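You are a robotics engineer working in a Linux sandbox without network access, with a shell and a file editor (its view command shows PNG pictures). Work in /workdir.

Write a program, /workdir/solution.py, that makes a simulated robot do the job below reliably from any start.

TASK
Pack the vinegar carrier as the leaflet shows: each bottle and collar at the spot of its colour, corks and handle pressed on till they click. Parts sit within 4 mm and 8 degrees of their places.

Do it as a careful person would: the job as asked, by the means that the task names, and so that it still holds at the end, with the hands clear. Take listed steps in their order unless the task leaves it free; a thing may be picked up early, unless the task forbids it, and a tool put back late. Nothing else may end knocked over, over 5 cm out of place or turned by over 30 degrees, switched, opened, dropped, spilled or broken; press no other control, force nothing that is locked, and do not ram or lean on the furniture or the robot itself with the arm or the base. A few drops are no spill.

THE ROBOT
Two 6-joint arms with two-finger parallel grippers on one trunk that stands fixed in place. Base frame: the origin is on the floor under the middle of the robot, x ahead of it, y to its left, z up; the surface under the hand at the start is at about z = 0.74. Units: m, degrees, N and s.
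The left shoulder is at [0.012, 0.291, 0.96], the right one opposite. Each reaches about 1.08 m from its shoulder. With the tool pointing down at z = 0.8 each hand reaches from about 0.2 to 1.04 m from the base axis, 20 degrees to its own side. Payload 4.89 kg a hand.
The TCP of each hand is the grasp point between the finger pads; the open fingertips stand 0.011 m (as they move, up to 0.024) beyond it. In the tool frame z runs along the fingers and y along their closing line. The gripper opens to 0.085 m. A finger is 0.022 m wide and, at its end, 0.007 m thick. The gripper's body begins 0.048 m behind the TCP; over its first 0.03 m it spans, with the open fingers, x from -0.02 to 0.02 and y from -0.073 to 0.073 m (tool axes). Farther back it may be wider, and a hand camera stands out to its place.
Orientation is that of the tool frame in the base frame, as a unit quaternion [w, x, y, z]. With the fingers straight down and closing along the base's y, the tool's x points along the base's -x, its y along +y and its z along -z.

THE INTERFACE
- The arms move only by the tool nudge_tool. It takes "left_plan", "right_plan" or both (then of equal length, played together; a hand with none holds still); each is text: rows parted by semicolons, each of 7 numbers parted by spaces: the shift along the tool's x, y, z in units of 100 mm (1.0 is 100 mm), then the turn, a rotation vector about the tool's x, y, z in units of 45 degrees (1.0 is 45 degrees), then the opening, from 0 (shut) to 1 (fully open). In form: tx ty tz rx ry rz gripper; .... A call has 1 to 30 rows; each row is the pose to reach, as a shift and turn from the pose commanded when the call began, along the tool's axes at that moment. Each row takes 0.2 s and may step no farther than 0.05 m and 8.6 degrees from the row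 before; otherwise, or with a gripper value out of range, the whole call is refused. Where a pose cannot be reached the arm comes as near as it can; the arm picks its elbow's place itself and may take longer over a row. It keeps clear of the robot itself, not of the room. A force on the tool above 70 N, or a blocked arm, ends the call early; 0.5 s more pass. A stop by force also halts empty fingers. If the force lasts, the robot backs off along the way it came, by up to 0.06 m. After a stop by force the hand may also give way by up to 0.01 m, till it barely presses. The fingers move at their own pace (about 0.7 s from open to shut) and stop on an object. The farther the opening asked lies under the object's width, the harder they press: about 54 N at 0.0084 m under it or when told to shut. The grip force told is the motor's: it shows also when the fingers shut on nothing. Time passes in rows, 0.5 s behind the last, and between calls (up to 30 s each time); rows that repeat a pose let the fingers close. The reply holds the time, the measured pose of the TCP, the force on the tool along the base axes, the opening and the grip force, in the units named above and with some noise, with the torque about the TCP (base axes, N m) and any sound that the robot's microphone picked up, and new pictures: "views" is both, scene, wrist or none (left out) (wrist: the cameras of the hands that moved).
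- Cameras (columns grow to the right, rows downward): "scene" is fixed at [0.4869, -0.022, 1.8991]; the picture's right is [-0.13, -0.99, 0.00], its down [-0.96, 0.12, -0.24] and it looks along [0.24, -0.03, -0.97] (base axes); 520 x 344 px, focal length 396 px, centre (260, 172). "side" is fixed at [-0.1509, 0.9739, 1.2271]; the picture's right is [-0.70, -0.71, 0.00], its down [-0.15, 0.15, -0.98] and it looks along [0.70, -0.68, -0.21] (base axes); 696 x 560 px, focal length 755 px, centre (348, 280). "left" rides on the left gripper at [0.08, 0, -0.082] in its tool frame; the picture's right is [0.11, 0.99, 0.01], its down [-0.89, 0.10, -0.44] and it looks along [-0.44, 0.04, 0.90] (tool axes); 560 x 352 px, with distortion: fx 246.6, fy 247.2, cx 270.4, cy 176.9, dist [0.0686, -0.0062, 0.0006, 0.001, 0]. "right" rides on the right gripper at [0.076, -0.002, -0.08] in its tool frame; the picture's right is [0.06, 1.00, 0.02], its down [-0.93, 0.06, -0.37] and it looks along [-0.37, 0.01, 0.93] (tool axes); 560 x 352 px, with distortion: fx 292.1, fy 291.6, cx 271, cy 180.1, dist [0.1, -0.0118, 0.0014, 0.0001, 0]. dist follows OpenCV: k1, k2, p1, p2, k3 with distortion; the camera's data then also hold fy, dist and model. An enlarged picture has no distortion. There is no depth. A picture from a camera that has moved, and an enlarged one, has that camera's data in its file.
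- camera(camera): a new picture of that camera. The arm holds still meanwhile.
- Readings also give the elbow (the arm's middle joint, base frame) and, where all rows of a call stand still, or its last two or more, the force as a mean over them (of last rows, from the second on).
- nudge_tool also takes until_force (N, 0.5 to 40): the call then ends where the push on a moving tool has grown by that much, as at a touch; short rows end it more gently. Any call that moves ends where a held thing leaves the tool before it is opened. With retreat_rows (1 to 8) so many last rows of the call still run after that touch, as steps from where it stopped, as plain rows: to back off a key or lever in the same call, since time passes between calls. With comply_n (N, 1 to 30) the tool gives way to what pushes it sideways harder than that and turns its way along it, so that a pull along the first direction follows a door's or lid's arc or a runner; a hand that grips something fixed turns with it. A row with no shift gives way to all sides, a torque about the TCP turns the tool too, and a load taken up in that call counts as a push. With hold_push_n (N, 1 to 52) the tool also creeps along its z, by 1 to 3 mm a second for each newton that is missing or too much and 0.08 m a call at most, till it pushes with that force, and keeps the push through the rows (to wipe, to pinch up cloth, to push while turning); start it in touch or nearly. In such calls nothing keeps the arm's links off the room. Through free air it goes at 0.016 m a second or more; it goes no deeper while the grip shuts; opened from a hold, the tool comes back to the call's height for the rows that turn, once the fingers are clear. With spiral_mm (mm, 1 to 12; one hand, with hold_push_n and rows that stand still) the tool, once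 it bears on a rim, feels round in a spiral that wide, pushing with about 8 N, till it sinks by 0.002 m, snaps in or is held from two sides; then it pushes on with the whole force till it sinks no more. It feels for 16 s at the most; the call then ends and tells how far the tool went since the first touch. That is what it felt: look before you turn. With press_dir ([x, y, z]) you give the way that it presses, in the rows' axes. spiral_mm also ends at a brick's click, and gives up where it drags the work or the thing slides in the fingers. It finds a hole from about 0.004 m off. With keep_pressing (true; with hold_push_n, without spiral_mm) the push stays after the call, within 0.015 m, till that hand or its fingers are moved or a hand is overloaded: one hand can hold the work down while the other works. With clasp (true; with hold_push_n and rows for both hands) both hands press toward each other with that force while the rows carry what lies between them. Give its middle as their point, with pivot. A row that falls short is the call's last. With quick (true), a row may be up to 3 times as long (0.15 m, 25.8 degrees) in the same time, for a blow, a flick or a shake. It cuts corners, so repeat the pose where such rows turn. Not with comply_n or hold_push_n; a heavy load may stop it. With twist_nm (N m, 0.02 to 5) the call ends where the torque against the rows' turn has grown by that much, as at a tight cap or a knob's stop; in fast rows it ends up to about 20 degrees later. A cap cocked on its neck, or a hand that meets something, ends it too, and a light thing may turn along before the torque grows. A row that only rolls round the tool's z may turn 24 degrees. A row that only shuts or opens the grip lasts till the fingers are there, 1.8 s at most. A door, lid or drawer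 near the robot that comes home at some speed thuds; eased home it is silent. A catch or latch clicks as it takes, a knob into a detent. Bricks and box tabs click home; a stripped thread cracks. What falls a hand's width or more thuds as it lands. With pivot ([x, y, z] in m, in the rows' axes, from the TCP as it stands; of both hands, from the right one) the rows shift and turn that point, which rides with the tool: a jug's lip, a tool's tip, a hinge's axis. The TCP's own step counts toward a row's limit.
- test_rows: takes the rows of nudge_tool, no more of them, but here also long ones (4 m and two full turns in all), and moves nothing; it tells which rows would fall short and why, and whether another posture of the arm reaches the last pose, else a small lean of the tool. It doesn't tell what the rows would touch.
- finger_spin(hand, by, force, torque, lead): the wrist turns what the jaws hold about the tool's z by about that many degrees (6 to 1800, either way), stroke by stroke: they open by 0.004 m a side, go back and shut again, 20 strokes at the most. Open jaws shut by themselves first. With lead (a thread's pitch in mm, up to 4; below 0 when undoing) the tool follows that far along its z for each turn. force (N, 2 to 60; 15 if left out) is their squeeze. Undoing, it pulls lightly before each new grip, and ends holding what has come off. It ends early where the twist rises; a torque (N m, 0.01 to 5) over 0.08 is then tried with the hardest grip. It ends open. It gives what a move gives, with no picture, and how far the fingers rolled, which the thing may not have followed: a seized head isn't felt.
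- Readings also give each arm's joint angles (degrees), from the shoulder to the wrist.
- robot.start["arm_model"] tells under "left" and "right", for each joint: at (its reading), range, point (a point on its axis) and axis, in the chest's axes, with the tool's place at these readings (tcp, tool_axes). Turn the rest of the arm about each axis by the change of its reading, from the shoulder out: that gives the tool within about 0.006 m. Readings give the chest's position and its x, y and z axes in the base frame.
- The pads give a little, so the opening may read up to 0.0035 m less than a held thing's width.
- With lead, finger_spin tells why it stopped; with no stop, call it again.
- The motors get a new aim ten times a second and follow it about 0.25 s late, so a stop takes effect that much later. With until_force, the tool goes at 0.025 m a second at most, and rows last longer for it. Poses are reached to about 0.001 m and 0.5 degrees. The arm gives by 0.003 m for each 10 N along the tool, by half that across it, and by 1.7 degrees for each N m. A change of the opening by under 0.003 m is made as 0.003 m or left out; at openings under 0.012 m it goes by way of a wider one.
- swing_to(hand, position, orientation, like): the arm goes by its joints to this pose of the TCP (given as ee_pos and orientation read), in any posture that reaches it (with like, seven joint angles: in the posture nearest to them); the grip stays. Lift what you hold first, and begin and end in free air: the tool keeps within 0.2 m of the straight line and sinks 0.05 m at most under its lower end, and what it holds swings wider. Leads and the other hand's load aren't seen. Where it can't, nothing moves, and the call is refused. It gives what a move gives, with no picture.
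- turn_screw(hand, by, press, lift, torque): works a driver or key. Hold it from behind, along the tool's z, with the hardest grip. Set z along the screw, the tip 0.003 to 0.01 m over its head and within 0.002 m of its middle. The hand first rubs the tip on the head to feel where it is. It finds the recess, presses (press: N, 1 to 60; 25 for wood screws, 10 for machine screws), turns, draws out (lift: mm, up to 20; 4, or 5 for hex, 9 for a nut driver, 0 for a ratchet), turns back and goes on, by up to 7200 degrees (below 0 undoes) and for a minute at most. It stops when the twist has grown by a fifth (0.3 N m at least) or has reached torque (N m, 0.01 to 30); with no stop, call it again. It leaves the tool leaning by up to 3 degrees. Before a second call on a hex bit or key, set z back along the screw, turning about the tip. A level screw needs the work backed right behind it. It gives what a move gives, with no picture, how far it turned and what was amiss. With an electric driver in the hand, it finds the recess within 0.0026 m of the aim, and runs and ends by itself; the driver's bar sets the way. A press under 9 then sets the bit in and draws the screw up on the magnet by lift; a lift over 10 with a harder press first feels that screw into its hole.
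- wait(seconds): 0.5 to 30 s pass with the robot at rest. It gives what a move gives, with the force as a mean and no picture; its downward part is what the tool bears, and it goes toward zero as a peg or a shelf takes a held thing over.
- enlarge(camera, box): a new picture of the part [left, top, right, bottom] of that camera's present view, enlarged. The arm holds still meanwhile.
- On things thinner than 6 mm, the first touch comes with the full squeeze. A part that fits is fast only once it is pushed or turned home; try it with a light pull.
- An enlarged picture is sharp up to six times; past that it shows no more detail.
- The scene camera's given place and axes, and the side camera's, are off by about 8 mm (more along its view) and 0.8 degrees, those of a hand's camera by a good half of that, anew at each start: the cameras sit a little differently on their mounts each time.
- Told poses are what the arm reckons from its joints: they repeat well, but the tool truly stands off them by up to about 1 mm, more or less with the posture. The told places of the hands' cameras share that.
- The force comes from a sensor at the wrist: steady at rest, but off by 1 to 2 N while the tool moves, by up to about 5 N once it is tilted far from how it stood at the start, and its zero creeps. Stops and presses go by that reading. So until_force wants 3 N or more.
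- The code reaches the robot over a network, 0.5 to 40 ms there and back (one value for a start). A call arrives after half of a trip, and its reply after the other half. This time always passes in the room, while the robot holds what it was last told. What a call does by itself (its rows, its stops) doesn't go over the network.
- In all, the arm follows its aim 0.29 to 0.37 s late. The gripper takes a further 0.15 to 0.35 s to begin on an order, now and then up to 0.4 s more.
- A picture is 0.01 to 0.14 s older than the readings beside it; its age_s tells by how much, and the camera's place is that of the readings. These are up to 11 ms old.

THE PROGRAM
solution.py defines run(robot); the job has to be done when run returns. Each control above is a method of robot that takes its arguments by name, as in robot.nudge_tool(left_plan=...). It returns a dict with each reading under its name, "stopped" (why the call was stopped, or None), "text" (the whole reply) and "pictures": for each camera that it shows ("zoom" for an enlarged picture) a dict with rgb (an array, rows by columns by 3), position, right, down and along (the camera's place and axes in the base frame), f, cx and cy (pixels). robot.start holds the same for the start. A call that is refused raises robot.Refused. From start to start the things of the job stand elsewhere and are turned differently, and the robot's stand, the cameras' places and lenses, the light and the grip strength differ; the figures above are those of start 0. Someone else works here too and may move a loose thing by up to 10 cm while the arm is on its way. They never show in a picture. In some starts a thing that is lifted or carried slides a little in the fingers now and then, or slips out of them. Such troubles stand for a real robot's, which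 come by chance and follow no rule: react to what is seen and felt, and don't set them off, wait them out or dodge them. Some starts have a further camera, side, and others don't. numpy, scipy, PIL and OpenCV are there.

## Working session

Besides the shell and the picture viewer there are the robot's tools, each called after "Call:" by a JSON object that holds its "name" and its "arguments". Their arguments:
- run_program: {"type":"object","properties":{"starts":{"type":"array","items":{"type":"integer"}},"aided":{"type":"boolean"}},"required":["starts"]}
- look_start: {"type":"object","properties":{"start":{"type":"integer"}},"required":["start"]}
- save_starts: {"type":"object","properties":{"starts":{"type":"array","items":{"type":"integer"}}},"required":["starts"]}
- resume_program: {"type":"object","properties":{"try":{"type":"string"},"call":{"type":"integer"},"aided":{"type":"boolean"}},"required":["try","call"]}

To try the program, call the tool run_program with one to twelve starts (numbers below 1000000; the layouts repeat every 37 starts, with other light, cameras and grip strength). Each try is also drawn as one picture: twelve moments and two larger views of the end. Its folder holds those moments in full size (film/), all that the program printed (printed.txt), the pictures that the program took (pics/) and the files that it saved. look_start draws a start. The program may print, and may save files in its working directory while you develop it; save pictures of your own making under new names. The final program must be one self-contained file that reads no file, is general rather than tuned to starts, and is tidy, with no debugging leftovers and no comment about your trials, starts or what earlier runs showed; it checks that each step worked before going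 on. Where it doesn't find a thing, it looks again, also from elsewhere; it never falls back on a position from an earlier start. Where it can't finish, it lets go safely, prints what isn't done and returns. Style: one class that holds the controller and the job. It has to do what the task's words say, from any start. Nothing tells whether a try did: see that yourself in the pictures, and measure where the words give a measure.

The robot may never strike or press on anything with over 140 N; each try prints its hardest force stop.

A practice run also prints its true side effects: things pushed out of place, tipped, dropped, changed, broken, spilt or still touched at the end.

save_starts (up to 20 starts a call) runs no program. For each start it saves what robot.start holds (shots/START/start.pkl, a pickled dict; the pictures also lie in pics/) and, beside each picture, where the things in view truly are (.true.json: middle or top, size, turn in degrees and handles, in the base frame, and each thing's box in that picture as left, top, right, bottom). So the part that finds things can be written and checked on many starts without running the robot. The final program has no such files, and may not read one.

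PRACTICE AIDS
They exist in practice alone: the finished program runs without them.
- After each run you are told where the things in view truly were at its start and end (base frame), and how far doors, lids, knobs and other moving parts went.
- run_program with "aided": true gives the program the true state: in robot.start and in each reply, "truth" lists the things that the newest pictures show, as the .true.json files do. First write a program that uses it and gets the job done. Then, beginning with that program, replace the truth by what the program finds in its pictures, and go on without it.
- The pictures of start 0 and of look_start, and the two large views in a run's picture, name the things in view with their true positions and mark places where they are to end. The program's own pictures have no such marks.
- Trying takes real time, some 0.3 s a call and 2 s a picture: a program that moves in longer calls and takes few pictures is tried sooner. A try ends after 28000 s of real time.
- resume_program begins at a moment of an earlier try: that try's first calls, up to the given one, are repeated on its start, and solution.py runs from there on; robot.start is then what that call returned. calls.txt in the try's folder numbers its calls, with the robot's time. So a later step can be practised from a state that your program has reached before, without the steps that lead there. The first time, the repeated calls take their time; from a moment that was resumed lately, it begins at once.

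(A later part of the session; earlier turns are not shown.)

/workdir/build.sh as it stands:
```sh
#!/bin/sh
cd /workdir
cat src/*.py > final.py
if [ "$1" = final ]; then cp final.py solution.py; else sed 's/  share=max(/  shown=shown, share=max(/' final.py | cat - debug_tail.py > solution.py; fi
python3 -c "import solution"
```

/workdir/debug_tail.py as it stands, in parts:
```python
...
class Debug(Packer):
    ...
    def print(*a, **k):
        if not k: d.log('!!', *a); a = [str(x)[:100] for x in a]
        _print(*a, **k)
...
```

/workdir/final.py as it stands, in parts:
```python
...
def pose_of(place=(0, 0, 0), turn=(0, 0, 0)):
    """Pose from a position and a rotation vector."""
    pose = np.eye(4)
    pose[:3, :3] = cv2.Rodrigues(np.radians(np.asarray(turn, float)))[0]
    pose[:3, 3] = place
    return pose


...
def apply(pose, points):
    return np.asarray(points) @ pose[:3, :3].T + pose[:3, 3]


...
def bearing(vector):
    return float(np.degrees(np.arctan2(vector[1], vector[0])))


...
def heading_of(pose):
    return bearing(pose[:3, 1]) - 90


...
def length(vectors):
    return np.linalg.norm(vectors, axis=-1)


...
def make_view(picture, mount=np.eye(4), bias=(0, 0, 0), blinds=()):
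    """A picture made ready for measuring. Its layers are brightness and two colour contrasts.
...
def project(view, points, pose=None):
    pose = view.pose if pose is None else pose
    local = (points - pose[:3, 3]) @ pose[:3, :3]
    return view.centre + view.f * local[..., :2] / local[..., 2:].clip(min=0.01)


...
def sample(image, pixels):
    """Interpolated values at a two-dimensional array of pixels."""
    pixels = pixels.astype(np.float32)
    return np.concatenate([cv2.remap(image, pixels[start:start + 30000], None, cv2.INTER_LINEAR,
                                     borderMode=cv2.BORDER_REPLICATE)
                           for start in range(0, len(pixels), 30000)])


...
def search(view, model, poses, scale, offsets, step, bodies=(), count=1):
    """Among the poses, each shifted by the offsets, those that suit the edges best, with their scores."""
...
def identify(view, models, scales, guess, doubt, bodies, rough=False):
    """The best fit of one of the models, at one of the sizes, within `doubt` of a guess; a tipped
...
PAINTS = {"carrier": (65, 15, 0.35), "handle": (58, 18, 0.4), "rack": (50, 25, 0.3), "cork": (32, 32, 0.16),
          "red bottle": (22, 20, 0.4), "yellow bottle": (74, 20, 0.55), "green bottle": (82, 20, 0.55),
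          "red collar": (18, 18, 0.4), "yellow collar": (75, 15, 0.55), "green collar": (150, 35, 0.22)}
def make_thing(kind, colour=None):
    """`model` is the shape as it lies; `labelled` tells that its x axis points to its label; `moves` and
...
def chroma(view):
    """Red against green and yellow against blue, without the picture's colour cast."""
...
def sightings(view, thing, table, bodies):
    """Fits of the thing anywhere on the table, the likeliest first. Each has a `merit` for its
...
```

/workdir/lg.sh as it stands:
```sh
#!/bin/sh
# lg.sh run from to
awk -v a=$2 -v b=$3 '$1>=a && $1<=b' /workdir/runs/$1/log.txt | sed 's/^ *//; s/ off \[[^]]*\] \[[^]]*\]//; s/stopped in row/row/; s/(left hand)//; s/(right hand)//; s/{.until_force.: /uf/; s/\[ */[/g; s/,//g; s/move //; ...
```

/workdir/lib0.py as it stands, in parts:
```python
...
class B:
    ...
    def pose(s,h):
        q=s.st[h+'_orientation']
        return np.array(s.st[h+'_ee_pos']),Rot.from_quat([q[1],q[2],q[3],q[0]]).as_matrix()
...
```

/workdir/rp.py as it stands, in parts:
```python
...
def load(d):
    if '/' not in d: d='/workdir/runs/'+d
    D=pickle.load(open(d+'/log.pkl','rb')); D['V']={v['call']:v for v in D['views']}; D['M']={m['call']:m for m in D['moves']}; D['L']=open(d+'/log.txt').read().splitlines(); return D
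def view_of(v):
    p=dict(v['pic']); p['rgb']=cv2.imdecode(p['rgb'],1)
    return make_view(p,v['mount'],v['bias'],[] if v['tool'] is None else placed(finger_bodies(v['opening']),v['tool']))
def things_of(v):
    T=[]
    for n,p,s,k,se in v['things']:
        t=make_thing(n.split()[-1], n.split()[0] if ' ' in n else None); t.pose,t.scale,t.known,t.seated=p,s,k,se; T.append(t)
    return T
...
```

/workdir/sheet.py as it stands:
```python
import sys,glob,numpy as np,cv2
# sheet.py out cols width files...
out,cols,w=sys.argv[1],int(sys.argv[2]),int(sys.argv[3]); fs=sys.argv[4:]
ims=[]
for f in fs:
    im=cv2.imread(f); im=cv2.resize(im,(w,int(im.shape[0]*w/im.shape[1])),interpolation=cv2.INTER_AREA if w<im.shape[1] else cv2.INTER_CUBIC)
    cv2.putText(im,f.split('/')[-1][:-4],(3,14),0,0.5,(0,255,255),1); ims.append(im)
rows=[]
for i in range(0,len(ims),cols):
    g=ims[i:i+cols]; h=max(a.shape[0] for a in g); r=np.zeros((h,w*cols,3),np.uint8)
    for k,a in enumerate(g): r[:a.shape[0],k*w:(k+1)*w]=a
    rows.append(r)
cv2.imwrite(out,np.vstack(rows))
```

```bash
cd /workdir && ./build.sh && cat debug_tail.py && cat rp.py && cat src/b_vision.py
```

```text
# ======================= development only
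import pickle, time, traceback
np.set_printoptions(precision=1, suppress=True, linewidth=200)
_fit = fit
_last = {}
def fit(views, *a, **k):
    r = _fit(views, *a, **k); _last.update(r=r, views=views, args=a); return r
_best_of = best_of
def best_of(results):
    r = _best_of(results); _last['r'] = r; return r
_identify = identify
def identify(view, models, *a, **k):
    keep = dict(_last); r = _identify(view, models, *a, **k)
    if 'rough' not in k: _last.update(keep)
    return r
_make_view = make_view
def make_view(picture, *a, **k):
    v = _make_view(picture, *a, **k); v.picture = picture; return v
_N = {'red bottle': 'rasp', 'green bottle': 'tarr', 'yellow bottle': 'honey', 'red collar': 'red neck', 'green collar': 'green neck', 'yellow collar': 'yellow neck'}
class Debug(Packer):
    def __init__(s, robot):
        s.f = open('log.txt', 'w'); s.moves = []; s.views = []; s.n = 0; s.calls = 0; s.truth = []; s.seen = {}; s.brought = []; s.spoiled = []
        s.expose = EXPOSE[int(robot.start['left_ee_pos'][0] * 1e4 + robot.start['right_ee_pos'][2] * 1e4) % len(EXPOSE)]
        for name in ('camera', 'enlarge', 'nudge_tool'):
            def wrap(fn):
                def g(**k):
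                    r = fn(**k); s.calls += 1
                    if k.get('camera') == s.expose[0]:
                        for p in r['pictures'].values():
                            a = np.asarray(p['rgb']).astype(np.float32) * s.expose[1]
                            p['rgb'] = (a.clip(0, 255) + np.random.normal(0, 2.0, a.shape)).clip(0, 255).astype(np.uint8)
                    if r.get('pictures') and r.get('truth') is not None: s.truth = r['truth']; s.watch()
                    return r
                return g
            setattr(robot, name, wrap(getattr(robot, name)))
        super().__init__(robot)
    def watch(s):
        held = [apply(s.tool(h) @ h.grip, h.held.model.middle * h.held.scale) for h in s.hands if h.held]
        for x in s.truth:
            c = np.array(x['centre']); old = s.seen.setdefault(x['name'], [])
            d = min([length(c - o) for o in old], default=0)
            if d > 0.004 and len(old) >= (3 if 'cork' in x['name'] else 1) and not any(length(c - h) < 0.01 for h in held) and not any(t.known and length(c - apply(t.pose, t.model.middle * t.scale)) < 0.004 for t in s.things):
                s.log('** moved', x['name'], c * 1000, 'by %.0f' % (d * 1000), 'tilt', x.get('tilt'))
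            if d > 0.004 or not old: old.append(c)
    def log(s, *a):
        print('%3d %5.1f' % (s.calls, s.now['clock']), *a, file=s.f, flush=True)
    def err(s, t, pose):
        T = [x for x in s.truth if _N.get(t.name, t.name) in x['name']]
        if not T: return ''
        c = apply(pose, t.model.middle * t.scale); x = min(T, key=lambda x: length(c - x['centre']))
        return 'err %s tilt %s' % ((c - x['centre']) * 1000, x.get('tilt')) + ('' if t.model.round else ' yaw %.1f' % wrapped(heading_of(pose) - x['yaw'], 180))
    def draw(s, tag):
        r = _last['r']
        for k, v in enumerate(_last['views']):
            im = (v.rgb * 1.3).clip(0, 255).astype(np.uint8).copy()
            if len(r.shown) == len(_last['views']):
                e = r.shown[k]; ok = e.clear * (np.abs(e.off) < np.maximum(0.0006 * e.density, 1)) > 0.5
                for p, o in zip(e.pixels, ok): cv2.circle(im, (int(p[0] * 16), int(p[1] * 16)), 20, (0, 255, 255) if o else (255, 0, 255), -1, cv2.LINE_AA, 4)
            cv2.imwrite('m%03d_%s%s.jpg' % (s.calls, tag.replace(' ', '_'), k or ''), im[..., ::-1])
    def look(s, camera, points=None):
        v = super().look(camera, points)
        p = dict(v.picture); p['rgb'] = cv2.imencode('.png', np.asarray(p['rgb']))[1]
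        s.views.append(dict(call=s.calls, cam=camera.name, pic=p, mount=camera.mount, bias=camera.bias, truth=s.truth, table=s.table,
                            tool=None if camera is s.scene else s.tool(camera), opening=s.now.get(camera.name + '_opening'), grip=getattr(camera, 'grip', None),
                            things=[(t.name, t.pose, t.scale, t.known, t.seated) for t in s.things]))
        return v
    def play(s, hand, poses, **o):
        before = hand.aim; r = super().play(hand, poses, **o); n = s.now; h = hand.name
        s.moves.append(dict(call=s.calls, hand=h, step=inverse(before) @ poses[-1], told=s.tool(hand), goal=poses[-1], rows=len(poses), stopped=n['stopped'], o=o, held=hand.held and hand.held.kind, force=n[h + '_wrist_force']))
        t = s.tool(hand)
        s.log('  move', h[0], len(poses), t[:3, 3] * 1000, 'off', (t - poses[-1])[:3, 3] * 1000, turn_of(t @ inverse(poses[-1])), 'F', n[h + '_wrist_force'], 'op %.1f/%.1f g %.1f' % (n[h + '_opening'] * 1000, hand.opening * 1000, n[h + '_grip_force']), o or '', n.get('heard') or '',
              (n['stopped'] or '')[:150].replace('the force on the tool changed by as much as was asked', 'touch').split('; the comm')[0], 'REACH' if 'reach' in n['text'] else '')
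        return r
    def measure(s, camera, thing, doubt, guess=None):
        g = thing.pose if guess is None else guess
        ok = super().measure(camera, thing, doubt, guess); r = _last['r']
        s.log('measure', camera.name, thing.name, ok, 'sup %.2f/%.2f sh %.2f' % (r.support, r.weakest, r.share) + ' TIP %.0f' % tilt_of(r.model.frame) * r.model.tipped, r.pose[:3, 3] * 1000, 'd', (r.pose - g)[:2, 3] * 1000, s.err(thing, r.pose)); s.draw(thing.name)
        return ok
    def note_grip(s, hand, tag, g):
        r = hand.seeming; t = hand.held; m = t.model.middle * t.scale; G = hand.grip; l = _last['r']; s0 = s.seeming0.grip
        s.log(tag, t.name, 'sup %.2f/%.2f sh %.2f' % (l.support, l.weakest, l.share), apply(G, m) * 1000, 'd', (apply(G, m) - apply(g, m)) * 1000, 'raw', (apply(l.grip, m) - apply(s0, m)) * 1000, '%.1f' % turn_of(l.grip @ inverse(s0))[1], s.err(t, s.tool(hand) @ G)); s.draw('held ' + t.name)
    def grip(s, hand, thing):
        g = grip_for(s.tool(hand), thing); super().grip(hand, thing); s.seeming0 = hand.seeming; s.note_grip(hand, 'took', g)
    def check_grip(s, hand):
        g = hand.grip; ok = super().check_grip(hand); s.note_grip(hand, 'grip', g); return ok
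    def read_label(s, hand, bottle, *a):
        ok = super().read_label(hand, bottle, *a); T = [x for x in s.truth if _N[bottle.name] in x['name']]
        s.log('label', bottle.name, ok, round(wrapped(heading_of(bottle.pose) - T[0]['yaw'] + 90)) if T and ok else ''); return ok
    def calibrate(s, hand):
        try: super().calibrate(hand)
        finally:
            r = _last['r']; s.draw('calib')
            s.log('calib', hand.name, 'sup %.2f' % r.support, 'scale %.4f' % r.scale, r.mount[:3, 3] * 1000, turn_of(r.mount), 'table %.4f' % s.table, hand.bias * 1000, s.scene.bias * 1000, s.front, s.order, s.err(s.carrier, r.pose))
    def label_twist(s, b):
        t = super().label_twist(b); T = {x['name'][:4]: x['yaw'] for x in s.truth}; k = _N[b.name][:4]
        s.log('== twist', b.name, '%.1f' % t, 'true', k in T and round(wrapped(T[k] - 90 - heading_of(s.carrier.pose) - 90 * s.front), 1), 'off %.1f' % (1000 * apart(b.pose, s.place_of(b)))); return t
    def press(s, part):
        if FLIP and part is s.handle and 'flip' not in s.brought:
            s.brought.append('flip'); part.balked = True; raise RuntimeError('skipped')
        super().press(part)
    def pack(s, part):
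        s.log('== pack', part.name); super().pack(part)
        if FLIP and part is s.handle and 'pull' not in s.brought:
            s.brought += ['pull', 'flip']; part.balked = True; part.clicked = False; raise RuntimeError('unheard')
    def bring_near(s, thing):
        s.log('== bring', thing.name); s.brought.append(thing.kind); super().bring_near(thing)
    def carry(s, hand, tool):
        t = hand.held
        if SABOTAGE and id(t) not in s.spoiled and t.kind != 'carrier':
            s.spoiled.append(id(t)); rng = np.random.default_rng(int(s.table * 1e6) + len(s.spoiled))
            tilt = {'bottle': rng.choice([0, 25, 30]), 'collar': rng.choice([85]), 'cork': rng.choice([0, 50, 85, 85]), 'handle': 0}[t.kind]
            up = 0.03 if t.kind == 'bottle' else 0.05 if tilt < 70 else 0.045
            if t.kind in SABOTAGE and (tilt < 40 or clearance(hand, leaned(shifted(hand.aim, (0, 0, up)), heading_of(hand.aim) + 180, tilt), 0.05, s.obstacles(t, 0.04)) > 0.02):
                start = shifted(hand.aim, (0, 0, up)); s.go(hand, start, leaned(start, heading_of(start) + 180, tilt), pace=0.025)
                o = hand.opening; s.log('@@ drop', t.name, tilt); s.brought.append('drop-%s-%d' % (t.kind, tilt))
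                hand.held = None; s.set_fingers(hand, 0.085); s.go(hand, shifted(hand.aim, (0, 0, 0.05)), shifted(start, (0, 0, 0.06))); s.set_fingers(hand, o); hand.held = t
                raise RuntimeError('dropped')
        super().carry(hand, tool)
SABOTAGE = ()
FLIP = False
EXPOSE = [('none', 1.0)]
def run(robot):
    global print
    d = Debug(robot); _print = print
    def print(*a, **k):
        if not k: d.log('!!', *a); a = [str(x)[:100] for x in a]
        _print(*a, **k)
    try: d.run()
    except Exception: traceback.print_exc()
    robot.camera(camera='scene'); T = d.truth; C = [x for x in T if 'carrier' in x['name']]
    if C and d.order:
        C = C[0]; s = d.carrier.scale; P = pose_of(C['centre'], (0, 0, heading_of(d.carrier.pose))); o = []
        for t in d.parts:
            c = d.place_of(t)[:3, 3]; X = [x for x in T if _N.get(t.name, t.name) in x['name']]
            if not X: o.append('?'); continue
            x = min(X, key=lambda x: length(c - x['centre'])); b = t if t.kind == 'bottle' else t.base
            w = np.array([0 if t.kind == 'handle' else (d.order.index(b.colour) - 1) * 62, 0, {'bottle': 94, 'collar': 150, 'cork': 178, 'handle': 212.5}[t.kind] - 110.5]) * s
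            o.append('%.1f' % length(apply(inverse(P), x['centre']) * 1000 - w) + ('/%d' % wrapped(x['yaw'] - C['yaw']) if t.kind == 'bottle' else '') + (' T%d' % x['tilt'] if x['tilt'] > 2 else ''))
        _print('off', *o)
    print('calls', d.calls, 'clock', d.now['clock'], 'cpu %.0f' % time.process_time(), *d.brought)
    pickle.dump(dict(moves=d.moves, views=d.views), open('log.pkl', 'wb'))
"""offline replay helpers"""
import pickle,glob,re
exec(open('/workdir/final.py').read())
np.set_printoptions(precision=2,suppress=True,linewidth=200)
def runs(tag): return sorted(glob.glob(f'/workdir/runs/{tag}_start*'),key=lambda d:int(d.split('start')[1]))
def load(d):
    if '/' not in d: d='/workdir/runs/'+d
    D=pickle.load(open(d+'/log.pkl','rb')); D['V']={v['call']:v for v in D['views']}; D['M']={m['call']:m for m in D['moves']}; D['L']=open(d+'/log.txt').read().splitlines(); return D
def view_of(v):
    p=dict(v['pic']); p['rgb']=cv2.imdecode(p['rgb'],1)
    return make_view(p,v['mount'],v['bias'],[] if v['tool'] is None else placed(finger_bodies(v['opening']),v['tool']))
def things_of(v):
    T=[]
    for n,p,s,k,se in v['things']:
        t=make_thing(n.split()[-1], n.split()[0] if ' ' in n else None); t.pose,t.scale,t.known,t.seated=p,s,k,se; T.append(t)
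    return T
def packer_at(D,call,tips={}):
    """a Packer with the things as they were at that picture"""
    st=pickle.load(open('/workdir/shots/0/start.pkl','rb'))
    P=Packer(SimpleNamespace(start=st,Refused=KeyError)); v=D['V'][call]; P.table=v['table']
    for t,(n,p,s,k,se) in zip(P.things,v['things']): t.pose,t.scale,t.known,t.seated=p,s,k,se
    first=[w for w in D['views'] if all(t[1] is not None for t in w['things'])][0]
    P.on_table+=[t[1][:3,3] for t in first['things'][2:]]
    for h in P.hands:
        h.calibrated=True; m=[m for m in D['moves'] if m['hand']==h.name and m['call']<=call]
        if m: h.aim=m[-1]['goal']
    P.order=COLOURS; P.front=1
    return P


# ---------------------------------------------------------------- pictures

def camera_pose(picture):
    pose = pose_of(picture["position"])
    axes = np.array([picture["right"], picture["down"], picture["along"]], float).T
    pose[:3, :3] = Rotation.from_matrix(axes).as_matrix()
    return pose


def make_view(picture, mount=np.eye(4), bias=(0, 0, 0), blinds=()):
    """A picture made ready for measuring. Its layers are brightness and two colour contrasts.
    `mount` and `bias` correct the camera's told pose; `blinds` block the sight."""
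    rgb, f, centre = np.asarray(picture["rgb"]), picture["f"], np.array([picture["cx"], picture["cy"]])
    if picture.get("dist") is not None:
        lens = np.array([[f, 0, centre[0]], [0, picture["fy"], centre[1]], [0, 0, 1]])
        ideal = np.array([[f, 0, centre[0]], [0, f, centre[1]], [0, 0, 1]])
        maps = cv2.initUndistortRectifyMap(lens, np.array(picture["dist"], float), None, ideal,
                                           rgb.shape[1::-1], cv2.CV_32FC1)
        rgb = cv2.remap(rgb, *maps, cv2.INTER_LINEAR, borderMode=cv2.BORDER_REPLICATE)
    red, green, blue = cv2.split(cv2.GaussianBlur(rgb.astype(np.float32), (0, 0), 1.4))
    brightness = cv2.GaussianBlur(rgb.astype(np.float32).mean(2), (0, 0), 0.9)
    layers = cv2.merge([brightness, 1.5 * (red - green), 0.6 * (red + green) - 1.2 * blue])
    return SimpleNamespace(rgb=rgb, layers=layers, f=f, centre=centre - 0.5, size=np.array(rgb.shape[1::-1]),
                           pose=shifted(camera_pose(picture), bias) @ mount, blinds=list(blinds), cache={})


def project(view, points, pose=None):
    pose = view.pose if pose is None else pose
    local = (points - pose[:3, 3]) @ pose[:3, :3]
    return view.centre + view.f * local[..., :2] / local[..., 2:].clip(min=0.01)


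def pixels_per_metre(view, points):
    return view.f / ((points - view.pose[:3, 3]) @ view.pose[:3, 2]).clip(min=0.01)


def in_frame(view, pixels, margin=3):
    return ((pixels >= margin) & (pixels < view.size - margin)).all(-1)


def sample(image, pixels):
    """Interpolated values at a two-dimensional array of pixels."""
    pixels = pixels.astype(np.float32)
    return np.concatenate([cv2.remap(image, pixels[start:start + 30000], None, cv2.INTER_LINEAR,
                                     borderMode=cv2.BORDER_REPLICATE)
                           for start in range(0, len(pixels), 30000)])


def without_border(image):
    image[[0, -1]] = 0
    image[:, [0, -1]] = 0
    return image


def edge_noise(view):
    """Size of the layers' slope where there is no edge."""
    if "noise" not in view.cache:
        slope = (view.layers[::3, 2:] - view.layers[::3, :-2]) / 2
        view.cache["noise"] = float(np.median(length(slope))) + 0.1
    return view.cache["noise"]


def edge_field(view, blur):
    """Edge directions as double-angle vectors, about 1 long on any clear edge, spread over `blur` pixels."""
    blur = max(0.5, round(2 * blur) / 2)
    if blur not in view.cache:
        gx, gy = (cv2.Sobel(view.layers, cv2.CV_32F, *order, scale=1 / 8) for order in ((1, 0), (0, 1)))
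        xx, yy, xy = (gx * gx).sum(2), (gy * gy).sum(2), (gx * gy).sum(2)
        tensor = cv2.GaussianBlur(cv2.merge([xx - yy, 2 * xy, xx + yy]), (0, 0), blur)
        floor = (2.5 * edge_noise(view)) ** 2
        field = cv2.GaussianBlur(tensor[..., :2] / (tensor[..., 2:] + floor), (0, 0), blur / 2)
        view.cache[blur] = without_border(field)
    return view.cache[blur]


def visible_edges(view, model, pose, scale, bodies=()):
    """Outline points (shape's frame, unscaled) that the view shows, with pixels and unit normals."""
    eye = view.pose[:3, 3]
    edges = outline(model, apply(inverse(pose), eye) / scale)
    points = apply(pose, edges[:, :3] * scale)
    pixels = project(view, points)
    along = unit(project(view, points + 0.1 * MM * edges[:, 3:] @ pose[:3, :3].T) - pixels)
    shown = in_frame(view, pixels) & ~hidden(points, eye, [*view.blinds, *bodies])
    return SimpleNamespace(points=edges[shown, :3], pixels=pixels[shown], share=shown.mean(),
                           normals=along[shown][:, ::-1] * (1, -1),
                           density=pixels_per_metre(view, points[shown]))


def match_edges(view, edges, reach):
    """Looks across each outline point, within `reach` metres, for the picture's edge.
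    Adds where it is (`found`), how far off in pixels (`off`), how clear (0 to 1), and whether
    the picture is overexposed there (`glare`)."""
    span = np.maximum(reach * edges.density, 2.0)[:, None]
    steps = np.linspace(-1, 1, 2 * int(min(span.max(), 30) * 1.5) + 3)
    across, along = edges.normals[:, None], edges.normals[:, None, ::-1] * (1, -1)
    line = edges.pixels[:, None] + (steps * span)[..., None] * across
    breadth = (1.5 * MM * edges.density).clip(max=8)
    strip = [line + part * breadth[:, None, None] * along for part in np.linspace(-1, 1, 5)]

    def slope(way):
        return length(np.mean([sample(view.layers, at + way) - sample(view.layers, at - way) for at in strip], 0)) / 2

    strength, sideways = slope(across), slope(along)
    before, here, after = strength[:, :-2], strength[:, 1:-1], strength[:, 2:]
    clear = (here - 1.5 * sideways[:, 1:-1]).clip(min=0) * (here >= before) * (here > after)
    rows, best = np.arange(len(line)), (np.sqrt(clear) * (1 - 0.7 * steps[1:-1] ** 2)).argmax(1)
    a, b, c = before[rows, best], here[rows, best], after[rows, best]
    between = (0.5 * (a - c) / np.minimum(a - 2 * b + c, -1e-9)).clip(-0.5, 0.5)
    edges.off = (steps[best + 1] + between * (steps[1] - steps[0])) * span[:, 0]
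    edges.found = edges.pixels + edges.off[:, None] * edges.normals
    edges.clear = (clear[rows, best] * np.sqrt(1 + breadth / 2) / (2 * edge_noise(view)) - 0.4).clip(0, 1)
    edges.glare = sample(view.rgb, line).max(2).mean(1) > 235
    return edges


def support_of(edges):
    """The share of an outline that lies on edges: in all, and of the parts that face the worst way.
    An edge that is missing in glare counts less."""
    hits = edges.clear * (np.abs(edges.off) < np.maximum(0.6 * MM * edges.density, 1.0))
    counts = 1 - 0.65 * (1 - hits) * edges.glare
    facing = (edges.normals @ ring(1, 0)[:, :2].T) ** 2 + 0.005
    return hits.sum() / counts.sum(), (hits @ facing / (counts @ facing)).min()


def fit(views, model, pose, scale, slack, bodies=(), reaches=(3, 2, 1.2, 0.8, 0.6), axes=np.eye(3),
        loose_mount=False):
    """Draws a shape's outline onto the edges in the views.

    `slack` tells how far the guess may be off: shift along the axes (mm), turn about them, and
    size (percent); 0 holds a value fixed. With `loose_mount` the camera's mount is fitted too,
    and the views' poses are corrected. `share` in the result is how much of the outline is in
    sight, and `support` how much of that lies on edges."""
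    slack = np.r_[slack, np.multiply((3, 3, 7, 0.4, 0.4, 0.4), loose_mount)]
    free, values = np.flatnonzero(slack), np.zeros(13)
    pivot = apply(pose, model.middle * scale)
    cameras = [view.pose for view in views]

    def state(v):
        return (pose_of(pivot + axes @ v[:3] * MM, axes @ v[3:6]) @ shifted(pose, -pivot),
                scale * (1 + v[6] / 100), pose_of(v[7:10] * MM, v[10:]))

    def matches(reach):
        where, size, mount = state(values)
        result = []
        for view, camera in zip(views, cameras):
            view.pose = camera @ mount
            edges = visible_edges(view, model, where, size, bodies)
            if len(edges.points) >= 8:
                edges.tolerance = np.maximum(0.3 * reach * MM * edges.density, 0.5)
                result.append((view, camera, match_edges(view, edges, reach * MM)))
        return result

    def misses(v, pairs):
        where, size, mount = state(v)
        return np.concatenate([((project(view, apply(where, e.points * size), camera @ mount) - e.found)
                                * e.normals).sum(1) / e.tolerance for view, camera, e in pairs])

    for reach in reaches:
        pairs = matches(reach)
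        if not pairs or not len(free):
            break
        clear = np.concatenate([edges.clear for _, _, edges in pairs])
        miss = misses(values, pairs)
        slopes = np.stack([(misses(values + 0.01 * np.eye(13)[k], pairs) - miss) / 0.01 for k in free], 1)
        step = np.zeros(len(free))
        for _ in range(5):
            weighted = slopes.T * clear / (1 + (miss + slopes @ step) ** 2)
            step = -np.linalg.solve(weighted @ slopes + np.diag(slack[free] ** -2),
                                    weighted @ miss + values[free] * slack[free] ** -2)
        values[free] += step
    shown = [edges for _, _, edges in matches(0.8)]
    where, size, mount = state(values)
    support, weakest = np.mean([support_of(edges) for edges in shown] or [(0, 0)], 0)
    return SimpleNamespace(model=model, pose=where, scale=size, mount=mount, support=support, weakest=weakest,
                           share=max([edges.share for edges in shown], default=0.0))


def best_of(results):
    return max(results, key=lambda result: result.support * min(1, result.share / 0.35) - 0.1 * result.model.tipped)


def edge_scores(view, model, pose, scale, offsets, step, bodies=()):
    """How well the outline lies along edges when the thing is shifted by each offset."""
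    edges = visible_edges(view, model, pose, scale, bodies)
    if edges.share < 0.2:
        return np.zeros(len(offsets))
    thin = slice(None, None, 1 + len(edges.points) // 160)
    points, (nx, ny) = apply(pose, edges.points[thin] * scale), edges.normals[thin].T
    field = edge_field(view, 0.4 * step * np.median(edges.density))
    found = sample(field, project(view, points + offsets[:, None]))
    return (found * np.c_[nx * nx - ny * ny, 2 * nx * ny]).sum(2).mean(1)


def search(view, model, poses, scale, offsets, step, bodies=(), count=1):
    """Among the poses, each shifted by the offsets, those that suit the edges best, with their scores."""
    scores = np.array([edge_scores(view, model, pose, scale, offsets, step, bodies) for pose in poses])
    best, found = scores.max(0), []
    while len(found) < count and best.max() > -np.inf:
        index = best.argmax()
        found.append((best[index], shifted(poses[scores[:, index].argmax()], offsets[index])))
        best[length(offsets - offsets[index]) < 2.2 * MM] = -np.inf
    return found


def swung(model, pose, swing):
    """The pose, turned on the table by up to `swing` either way."""
    turns = np.linspace(-swing, swing, 9) if swing < 90 else np.arange(0, 360, 0.3 / model.radius)
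    return [turned_in_place(pose, (0, 0, turn)) for turn in ([0] if model.round else turns)]


def identify(view, models, scales, guess, doubt, bodies, rough=False):
    """The best fit of one of the models, at one of the sizes, within `doubt` of a guess; a tipped
    model has to fit clearly better. `rough` allows for a camera whose mount hasn't been measured."""
    step, results = max(MM, doubt / 10), []
    reaches = (5, 4, 3, 2, 1.5, 1, 0.8) if rough else (2, 1.5, 1, 0.8, 0.6)
    for model, scale in product(models, scales):
        if model.tipped and results and best_of(results).support > 0.8:
            break
        poses = swung(model, guess, 180 if len(models) > 1 else 300 * doubt)
        slack = (5, 5, 0, 0, 0, 0 if model.round else 5, len(scales) > 1)
        for _, pose in search(view, model, poses, scale, disc(doubt, step), step, bodies, 1 if rough else 5):
            results.append(fit([copy(view)], model, pose, scale, slack, bodies, reaches, loose_mount=rough))
            if results[-1].support > 0.88:
                break
    return best_of(results)


def as_told(view, result):
    """A fitted pose, shifted to where the camera would see it if its mount were as told.
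    All things in one camera's sight then share one error."""
    eye, foot = view.pose[:3, 3], result.pose[:3, 3]
    ray = apply(view.pose @ inverse(view.pose @ result.mount), foot) - eye
    return shifted(result.pose, eye + ray * (foot[2] - eye[2]) / ray[2] - foot)
```

Call:
{"name": "save_starts", "arguments": {"starts": [501]}}

```text
shots/501: start.pkl, pics/000_scene.true.json, pics/000_right.true.json, pics/000_left.true.json, pics/000_side.true.json
```

Call:
{"name": "run_program", "arguments": {"starts": [501], "aided": true}}

```text
start 501: the program ran to its end; ended at 535 s after 398 calls; force stops 0; side effects: none; picture: runs/041_start501/film.png
truly, at the start (base frame, m): bottle carrier middle [0.867, -0.016, 0.857], turned -173.0 degrees; raspberry vinegar bottle middle [0.77, 0.167, 0.832], turned 162.0 degrees; red neck collar middle [0.758, -0.324, 0.753], turned 172.0 degrees; tarragon vinegar bottle middle [1.008, 0.029, 0.832], turned -99.0 degrees; green neck collar middle [0.796, -0.454, 0.753], turned -128.0 degrees; honey vinegar bottle middle [0.869, 0.239, 0.832], turned -129.0 degrees; yellow neck collar middle [0.726, -0.175, 0.753], turned 141.0 degrees; cork stopper middle [0.922, -0.383, 0.759], turned 35.0 degrees; cork stopper middle [0.681, -0.422, 0.759], turned -70.0 degrees; cork stopper middle [0.919, -0.196, 0.759], turned -66.0 degrees; oak handle middle [0.848, -0.253, 0.753], turned -108.0 degrees
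truly, at the end (base frame, m): bottle carrier middle [0.717, -0.015, 0.857], turned -173.0 degrees; raspberry vinegar bottle middle [0.78, -0.006, 0.84], turned -174.0 degrees; red neck collar middle [0.78, -0.006, 0.897], turned -177.0 degrees; tarragon vinegar bottle middle [0.718, -0.014, 0.84], turned -174.0 degrees; green neck collar middle [0.718, -0.014, 0.897], turned -102.0 degrees; honey vinegar bottle middle [0.654, -0.022, 0.84], turned -173.0 degrees; yellow neck collar middle [0.654, -0.022, 0.897], turned 68.0 degrees; cork stopper middle [0.718, -0.014, 0.926], turned 47.0 degrees; cork stopper middle [0.654, -0.022, 0.926], turned -48.0 degrees; cork stopper middle [0.78, -0.006, 0.926], turned -64.0 degrees; oak handle middle [0.717, -0.015, 0.961], turned -173.0 degrees
Setback: the cork has moved
The carrier is packed.
off 1.4/-1 1.4/-1 1.2/0 1.3 1.4 1.2 1.5 1.6 1.4 0.8
calls 398 clock 534.7 cpu 46 carrier bottle
```

```bash
cd /workdir && ./lg.sh 041_start501 0 25; grep -n "rack\|yellow collar" runs/041_start501/log.txt | cut -c1-150 | head -20; ls runs | grep 501; ls runs/039_start501 runs/039_start501/pics | head -70; cat runs/039_start501/printed.txt
```

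```text
1 l 13 [319.7 500.1 1120.2] F [-0.4 0.3 0.1] op 85.1/85.0 g 0.0 
2 r 7 [319.9 -419.6 1119.6] F [0.4 -0.2 0.1] op 85.1/85.0 g 0.1 
4 M scene leaflet True sup 1.00/1.00 sh 0.62 [1021.4 -291.9 740. ] d [-1.9 -3.9] 
5 M scene carrier True sup 0.81/0.71 sh 1.00 [867.7 -12.1 740. ] d [-9.1 -5.4] err [0.7 3.9 -6.8] tilt 0 yaw 0.2
6 M scene red bottle True sup 0.97/0.97 sh 1.00 [770.4 169.9 740. ] d [-8.7 -6.5] err [0.4 2.9 -6.2] tilt 0
7 M scene green bottle True sup 0.91/0.89 sh 0.99 [870.1 242.6 740. ] d [-7.9 -6.6] err [-137.9 213.6 -6.2] tilt 0
8 M scene yellow bottle True sup 0.89/0.88 sh 0.80 [1010.3 37.3 740. ] d [-9.9 -0.9] err [141.3 -201.7 -6.2] tilt 0
9 M scene handle True sup 1.00/1.00 sh 1.00 [848. -239.4 740. ] d [-10.9 4. ] err [-0. 13.6 -5. ] tilt 0 yaw -0.3
10 M scene rack False sup 0.19/0.17 sh 1.00 [749.3 -275.8 740. ] d [-1.8 -5. ] 
11 M scene rack True sup 0.89/0.82 sh 1.00 [723.3 -274.4 740. ] d [-6.5 4.5] 
12 M scene red collar True sup 0.94/0.92 sh 0.94 [766.2 -315.1 740. ] d [-6.1 1.5] err [8.2 8.9 -5. ] tilt 0
13 M scene green collar True sup 0.99/0.98 sh 1.00 [803.5 -443.5 740. ] d [-4.6 1.6] err [7.5 10.5 -5. ] tilt 0
14 M scene yellow collar True sup 0.97/0.95 sh 1.00 [733.4 -165.5 740. ] d [-3.3 3.6] err [7.4 9.5 -5. ] tilt 0
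15 M scene cork True sup 0.91/0.89 sh 1.00 [930.5 -187.6 740. ] d [0.1 -0.6] err [11.5 8.4 -5. ] tilt 0
16 M scene cork True sup 0.84/0.75 sh 1.00 [933.3 -375.3 740. ] d [-0.7 -0.8] err [11.3 7.7 -5. ] tilt 0
17 M scene cork True sup 0.82/0.79 sh 1.00 [691.8 -415.2 740. ] d [0.2 -1.7] err [10.8 6.8 -5. ] tilt 0
19 r 10 [489.8 -90. 1039.3] F [0.4 -0.4 0.4] op 0.0/0.0 g 39.4 
20 r 6 [489.8 -90.1 804.1] F [0.2 -0.1 0.6] op 0.0/0.0 g 39.0 
21 r 26 [489.9 -90.1 769. ] F [-0.1 -0.1 1.0] op 0.0/0.0 g 39.6 uf4} row 16 : touch 
22 r 7 [489.4 -90.4 1039.9] F [0.1 0.0 -0.6] op 0.0/0.0 g 38.9 
23 r 4 [489.4 -240.4 1039.9] F [0.3 -0.4 0.3] op 0.0/0.0 g 39.4 
24 r 6 [490.6 -240.2 804. ] F [0.3 -0.5 0.8] op 0.0/0.0 g 39.5 
25 r 26 [490.2 -240.2 769.1] F [0.5 -0.4 0.8] op 0.0/0.0 g 39.7 uf4} row 16 : touch 
9: 10   5.4 measure scene rack False sup 0.19/0.17 sh 1.00 [ 749.3 -275.8  740. ] d [-1.8 -5. ] 
10: 11   5.4 measure scene rack True sup 0.89/0.82 sh 1.00 [ 723.3 -274.4  740. ] d [-6.5  4.5] 
13: 14   5.4 measure scene yellow collar True sup 0.97/0.95 sh 1.00 [ 733.4 -165.5  740. ] d [-3.3  3.6] err [ 7.4  9.5 -5. ] tilt 0
232:237 329.8 == pack yellow collar
234:239 331.6 measure right yellow collar True sup 0.98/0.96 sh 1.00 [ 725.4 -175.2  745.1] d [0.2 0.9] err [-0.6 -0.2  0.2] tilt 0
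237:243 336.6 measure right yellow collar True sup 1.00/1.00 sh 1.00 [ 726.  -174.8  745.1] d [0.7 0.3] err [0.  0.2 0.2] tilt 0
244:250 345.8 took yellow collar sup 0.93/0.90 sh 1.00 [-0.1  0.  18.1] d [0.2 0.  0. ] raw [0. 0. 0.] 0.0 err [-0.6 -0.1  0.2] tilt 0
248:254 351.4 grip yellow collar sup 0.96/0.95 sh 1.00 [-0.1  0.  18.1] d [0. 0. 0.] raw [-0.3 -0.6  0. ] -0.3 err [-0.5 -0.1 -0.5] tilt 0
251:257 352.7 grip yellow collar sup 0.98/0.97 sh 1.00 [-0.1  0.  18.1] d [0. 0. 0.] raw [-0.3 -0.2  0.1] -0.3 err [-0.2  0.2 -0.2] tilt 0
255:261 356.8 grip yellow collar sup 0.93/0.89 sh 0.71 [-0.1  0.  18.1] d [0. 0. 0.] raw [ 0.1 -0.   0.2] -0.5 err [-0.7  0.1 -0.6] tilt 0
260:266 363.9 measure right yellow collar True sup 0.98/0.92 sh 0.48 [653.  -22.9 888.8] d [ 0.1 -0.1] err [-0.   0.1 -0.1] tilt 0
039_start501
041_start501
runs/039_start501:
calls.txt
film
film.png
pics
printed.txt
solution.py

runs/039_start501/pics:
000_left.json
000_left.png
000_right.json
000_right.png
000_scene.json
000_scene.png
000_side.json
000_side.png
004_scene.json
004_scene.png
005_zoom.json
005_zoom.png
006_zoom.json
006_zoom.png
007_zoom.json
007_zoom.png
008_zoom.json
008_zoom.png
009_zoom.json
009_zoom.png
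010_zoom.json
010_zoom.png
012_zoom.json
012_zoom.png
013_zoom.json
013_zoom.png
014_zoom.json
014_zoom.png
015_zoom.json
015_zoom.png
016_zoom.json
016_zoom.png
017_zoom.json
017_zoom.png
018_zoom.json
018_zoom.png
019_scene.json
019_scene.png
032_zoom.json
032_zoom.png
035_zoom.json
035_zoom.png
038_zoom.json
038_zoom.png
041_zoom.json
041_zoom.png
044_zoom.json
044_zoom.png
047_zoom.json
047_zoom.png
048_right.json
048_right.png
049_zoom.json
049_zoom.png
051_scene.json
051_scene.png
053_right.json
053_right.png
054_zoom.json
054_zoom.png
056_zoom.json
Setback: the yellow collar is not to be seen
Setback: the fingers missed the yellow collar
Setback: the yellow collar has moved
Setback: the fingers missed the yellow collar
Setback: the yellow collar has moved
Setback: the yellow collar has moved
Setback: the fingers missed the yellow collar
Setback: the yellow collar has moved
Setback: the yellow collar has moved
Setback: the fingers missed the yellow collar
Setback: the yellow collar has moved
Setback: the yellow collar has moved
Setback: the fingers missed the yellow collar
Not done: yellow collar, cork, cork, cork, handle.
```

```bash
cd /workdir && head -22 runs/039_start501/calls.txt | cut -c1-160; cat runs/039_start501/pics/012_zoom.json; python3 sheet.py v/s8.png 3 500 runs/039_start501/pics/004_scene.png runs/039_start501/pics/010_zoom.png runs/039_start501/pics/012_zoom.png runs/039_start501/pics/013_zoom.png runs/039_start501/pics/014_zoom.png runs/041_start501/m011_rack.jpg
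```

```text
1 3.4 s nudge_tool
2 5.4 s nudge_tool
3 5.4 s camera
4 6.5 s enlarge
5 7.7 s enlarge
6 8.9 s enlarge
7 9.2 s enlarge
8 9.5 s enlarge
9 10.4 s enlarge
10 11.7 s enlarge
11 11.8 s enlarge
12 12.3 s enlarge
13 12.8 s enlarge
14 13.6 s enlarge
15 14.0 s enlarge
16 14.6 s enlarge
17 14.7 s camera
18 18.1 s nudge_tool
19 20.0 s nudge_tool
20 23.8 s nudge_tool
21 25.8 s nudge_tool
22 27.3 s nudge_tool
{"position": [0.4551, -0.0188, 1.7794], "right": [-0.3004, -0.9538, 0.0], "down": [-0.8912, 0.2806, -0.3564], "along": [0.34, -0.1071, -0.9343], "f": 1994.0, "cx": -15.2, "cy": 111.8, "age_s": 0.041}
```

View /workdir/v/s8.png

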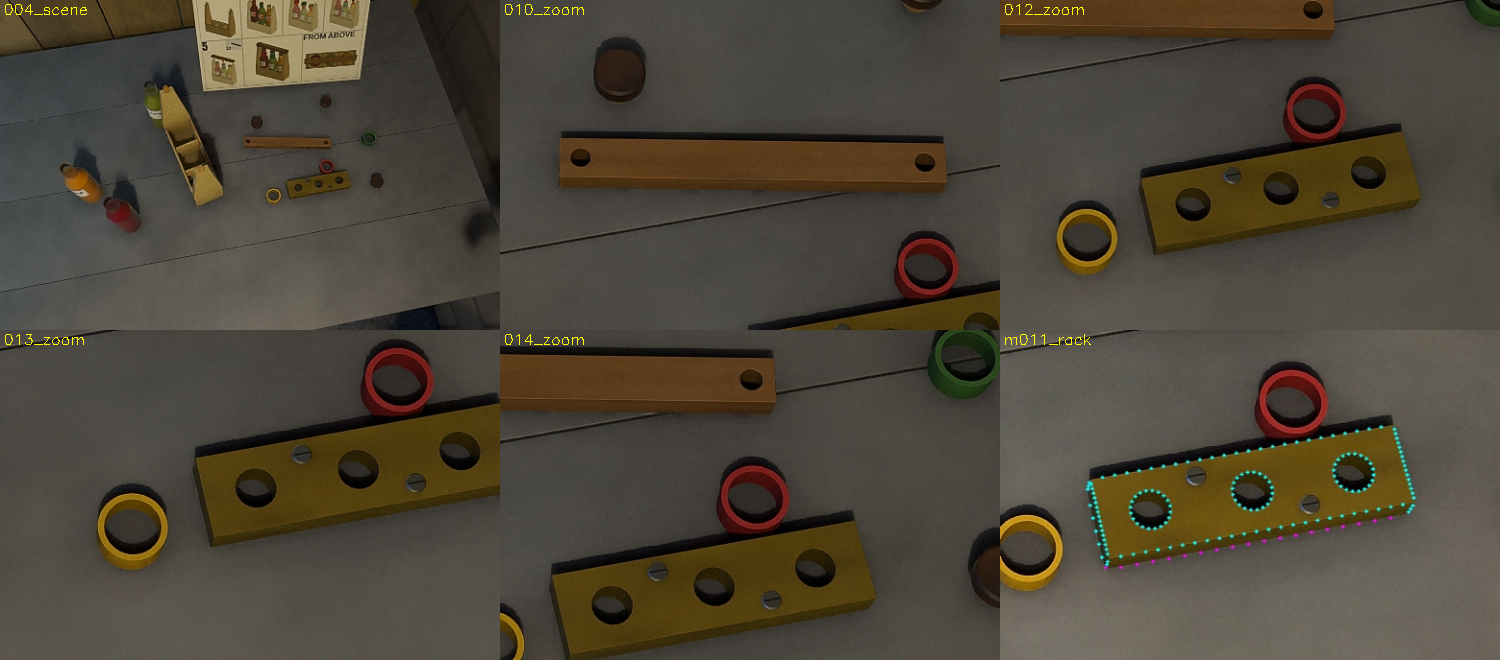

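```bash
cd /workdir && cat w18.py; ls shots | wc -l; cat > w25.py <<'E'
from rp import *
import os
seen={}
for d in sorted(glob.glob('runs/*_start*')):
    n=int(d.split('start')[1])
    if os.path.exists(d+'/log.pkl') and int(d[5:8])>=15: seen[n]=d
out=[]
for n,d in sorted(seen.items()):
    try:
        D=load(d)
        v0=[v for v in D['views'] if v['cam']=='scene'][0]
        v=[v for v in D['views'] if v['cam']=='scene' and any(t[0]=='rack' and t[1] is not None for t in v['things'])]
        if not v: out.append(f'{n}:none'); continue
        v=v[0]; t=[t for t in things_of(v) if t.kind=='rack'][0]
        v0=dict(v0); v0['bias']=v['bias']; view=view_of(v0)
        c=np.median(sample(chroma(view),project(view,apply(t.pose,t.model.skin*t.scale))[None])[0],axis=0)
        out.append('%d:%d/%.2f'%(n,bearing(c),length(c)))
    except Exception as e: out.append(f'{n}:E')
print(*out)
E
timeout 550 python3 w25.py
```

```text
import sys,pickle
from multiprocessing import Pool
S=pickle.load(open('/tmp/scenes.pkl','rb'))
N={'carrier':'carrier','handle':'handle','red bottle': 'rasp', 'green bottle': ('tarr','honey'), 'yellow bottle': ('tarr','honey'), 'red collar': 'red neck', 'green collar': 'green neck', 'yellow collar': 'yellow neck','cork':'cork'}
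src=open('final.py').read()
if len(sys.argv)>1:
    src=src.replace('- 0.5 * painted(model.around','- (%s) * painted(model.around'%sys.argv[1]).replace('40 if model.round else 10',sys.argv[2])
exec(src); cv2.setNumThreads(1)
def one(n):
    p,T=S[n]; p=dict(p); p['rgb']=cv2.imdecode(p['rgb'],1); w=make_view(p)
    P=Packer(SimpleNamespace(start=pickle.load(open('shots/0/start.pkl','rb')),Refused=KeyError)); bad=[]
    for t in P.things:
        G=[g for g in sightings(w,t,.74,P.bodies())[:3] if g.merit>.3]
        if t.name in N:
            k=N[t.name]; X=[x for x in T if any(q in x['name'] for q in ([k] if isinstance(k,str) else k))]
            ok=[g for g in G if any(length((g.pose[:3,3]-x['centre'])[:2])<.035 for x in X)]
            if not ok or ok[0] is not G[0]: bad.append('%d:%s%s'%(n,t.name,'?' if ok else '!' if G else '-'))
            G=ok
        if G: t.pose,t.known=G[0].pose,True; t.scale=G[0].scale
    return bad
if __name__=='__main__':
    import time; t=time.time(); B=sum(Pool(2).map(one,sorted(S)),[]); print(sys.argv[1:],len(B),'%.0fs'%(time.time()-t),*B)
21
1:48/0.34 2:49/0.30 9:56/0.46 10:64/0.70 11:60/0.88 12:56/0.62 13:66/0.59 14:63/0.57 15:33/0.37 16:70/0.73 17:48/0.36 18:68/0.35 19:52/0.47 29:36/0.41 30:67/0.66 37:66/0.63 38:73/0.69 39:72/0.63 40:60/0.54 41:40/0.62 42:62/0.45 43:65/0.59 44:60/0.58 45:62/0.59 46:60/0.63 47:49/0.47 48:36/0.53 49:67/0.55 50:71/0.56 51:60/0.48 52:56/0.52 53:69/0.61 54:38/0.46 55:31/0.50 56:68/0.57 57:30/0.35 58:70/0.91 59:72/0.80 60:57/0.52 61:73/0.59 62:54/0.49 63:63/0.73 64:59/0.67 65:38/0.61 66:48/0.36 67:67/0.79 68:45/0.61 74:59/0.83 75:74/1.02 76:49/0.38 77:46/0.64 78:39/0.67 79:77/0.82 80:41/0.41 81:77/1.16 82:74/0.84 83:36/0.38 84:49/0.68 85:68/0.88 86:63/0.82 87:68/0.91 88:44/0.47 89:60/0.87 90:37/0.60 91:62/0.56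 92:45/0.46 93:56/0.60 94:69/0.66 95:45/0.40 96:55/0.75 97:69/0.79 98:50/0.66 99:47/0.70 100:71/0.99 101:51/0.39 102:87/0.11 103:43/0.32 104:79/0.34 105:56/0.47 111:29/0.40 112:69/0.60 113:43/0.47 114:59/0.58 115:55/0.69 116:62/0.56 117:44/0.32 118:32/0.45 119:44/0.60 120:64/0.47 121:52/0.57 122:64/0.57 123:52/0.61 124:44/0.49 127:72/0.84 128:67/0.68 129:43/0.32 130:58/0.62 131:67/0.82 132:53/0.46 133:53/0.50 134:46/0.62 135:54/0.51 136:53/0.49 137:63/0.66 148:69/0.69 149:49/0.54 150:75/0.72 151:38/0.39 152:65/0.57 153:53/0.40 154:51/0.52 155:65/0.54 156:64/0.83 157:47/0.77 158:57/0.47 159:60/0.63 501:80/1.16
```

```bash
cd /workdir && python3 - <<'E'
import glob,re,os
seen={}
for d in sorted(glob.glob('runs/*_start*')):
    n=int(d.split('start')[1])
    if os.path.exists(d+'/log.txt') and int(d[5:8])>=15: seen[n]=d
import collections
low=[]
for n,d in sorted(seen.items()):
    L=[l for l in open(d+'/log.txt') if ' rack ' in l]
    s=[re.search(r'measure (\w+) rack (\w+) sup ([\d./]+)',l) for l in L]
    s=[(m.group(1)[0],m.group(2)[0],m.group(3)) for m in s if m]
    if not s or any(t=='F' or float(x.split('/')[0])<0.72 for c,t,x in s): print(d[5:],*[''.join(x) for x in s[:8]])
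E
```

```text
018_start11 sT0.91/0.87 lF0.53/0.40
018_start12 sT1.00/1.00 rF0.50/0.40
018_start13 sT0.98/0.97 rF0.53/0.44 rT0.40/0.40 rT0.54/0.47
018_start16 sT0.96/0.91 rT0.64/0.52
018_start18 sT1.00/1.00 rF0.52/0.44
018_start37 sT1.00/0.99 rF0.47/0.39
018_start38 sT0.96/0.94 rT0.63/0.48 lT0.56/0.42 rT0.61/0.44
023_start84 sT0.44/0.37 lT0.93/0.92 rT0.83/0.81
034_start104 sT0.43/0.41 rF0.15/0.11 rT0.97/0.93
026_start125
026_start126
041_start501 sF0.19/0.17 sT0.89/0.82
```

```bash
cd /workdir && cat > w26.py <<'E'
from rp import *
import json
def pic(n,d='runs/039_start501/pics/'):
    p=json.load(open(d+n+'.json')); p['rgb']=cv2.imread(d+n+'.png')[...,::-1].copy(); return make_view(p)
w=pic('004_scene'); t=make_thing('rack'); t.scale=1.01
for paint in ((50,25,.3),(55,30,.3)):
    PAINTS['rack']=paint
    G=sightings(w,t,.74,[])
    print(paint,[(g.pose[:2,3].round(3).tolist(),round(heading_of(g.pose)),round(g.merit,2)) for g in G])
z=pic('013_zoom')
for y in (-.229,-.279):
    r=identify(z,[t.model],[1.01],pose_of((.73,y,.74),(0,0,83)),.015,[],rough=True); print(r.pose[:2,3]*1000,r.support,r.weakest,r.share)
E
python3 w26.py; grep -h "measure scene handle True" runs/0[23]*/log.txt | sed 's/.*sup //; s/ .*//' | sort | head -8 | xargs;  grep -h "measure scene rack True" runs/0[23]*/log.txt | sed 's/.*sup //; s/ .*//' | sort | head -8 | xargs; grep -h "measure \(left\|right\) rack" runs/0[23]*/log.txt | sed 's/.*sup //; s/ .*//' | sort | head -20 | xargs
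```

```text
(50, 25, 0.3) [([0.838, 0.004], 7, np.float64(0.41)), ([1.061, -0.434], 77, np.float64(0.38)), ([0.87, -0.212], 72, np.float64(0.29)), ([0.917, 0.271], 27, np.float64(0.26))]
(55, 30, 0.3) [([0.73, -0.279], 83, np.float64(0.87)), ([0.838, 0.004], 7, np.float64(0.41)), ([0.87, -0.212], 72, np.float64(0.29)), ([0.917, 0.271], 27, np.float64(0.26))]
[ 729.8 -226.7] 0.46312029372035557 0.34870087694367635 1.0
[ 724.77 -276.52] 0.868421052631579 0.8098401770459395 0.8837209302325582
0.46/0.43 0.68/0.63 0.76/0.69 0.76/0.70 0.81/0.75 0.82/0.51 0.82/0.56 0.85/0.83
0.43/0.41 0.44/0.37 0.83/0.73 0.84/0.78 0.86/0.81 0.86/0.82 0.86/0.82 0.86/0.82
0.15/0.11 0.78/0.75 0.83/0.77 0.83/0.81 0.84/0.76 0.84/0.79 0.84/0.81 0.84/0.81 0.84/0.82 0.85/0.76 0.85/0.78 0.85/0.80 0.85/0.80 0.85/0.81 0.85/0.81 0.85/0.81 0.85/0.82 0.86/0.81 0.86/0.81 0.86/0.81
```

```bash
cd /workdir && grep "measure scene handle True sup 0.[46]" runs/0[23]*/log.txt | cut -c1-200; cat w22.py; grep -n "green bottle\|Setback" runs/039_start33/printed.txt | head -20; ls runs | grep start33
```

```text
runs/023_start84/log.txt: 10   5.3 measure scene handle True sup 0.46/0.43 sh 1.00 [ 993.4 -119.   740. ] d [5.8 0.9] err [ 7.4 15.   9. ] tilt 0 yaw -0.4
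runs/034_start104/log.txt: 10   7.4 measure scene handle True sup 0.68/0.63 sh 1.00 [1010.3 -277.6  740. ] d [11.  -2.6] err [ 192.3 -243.6    8.6] tilt 0 yaw -16.4
from rp import *
D=load('034_start105'); P=packer_at(D,310)
for kind,things in (('cork',P.corks),('collar',P.collars),('bottle',P.bottles)):
    t=[c for c in P.corks if c.pose[0,3]>0.95][0] if kind=='cork' else things[0]
    keep=[(o,o.known) for o in P.things]
    for o in P.things: o.known=False
    for model in [t.upright]+TIPPED[kind][:1]:
        t.model=model; row=[]
        for r in (0.9,0.93,0.96,0.99,1.02,1.05,1.08):
            ok=[]
            for yaw in range(0,360,30):
                t.pose=pose_of((0.06+r*np.cos(0.25),0.42-r*np.sin(0.25),P.table),(0,0,yaw)); ok.append(P.choose_grasp(t,False) is not None)
                if model.round: break
            row.append('%.2f:%.2f'%(r,np.mean(ok)))
        print(kind,model.tipped,*row)
1:Setback: no grip reaches the green bottle
2:Setback: no grip reaches the green bottle
3:Setback: no grip reaches the green bottle
4:Setback: no grip reaches the green bottle
5:Setback: no grip reaches the green bottle
6:Setback: no grip reaches the green bottle
7:Setback: stopped in row 5 (left hand): the held thing left the tool; the commanded pose is now the measured one
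8:Setback: no grip reaches the green bottle
9:Setback: no grip reaches the green bottle
10:Setback: no grip reaches the green bottle
11:Setback: no grip reaches the green bottle
12:Setback: no grip reaches the green bottle
13:Setback: no grip reaches the green bottle
14:Not done: green bottle, red collar, green collar, yellow collar, cork, cork, cork, handle.
039_start33
```

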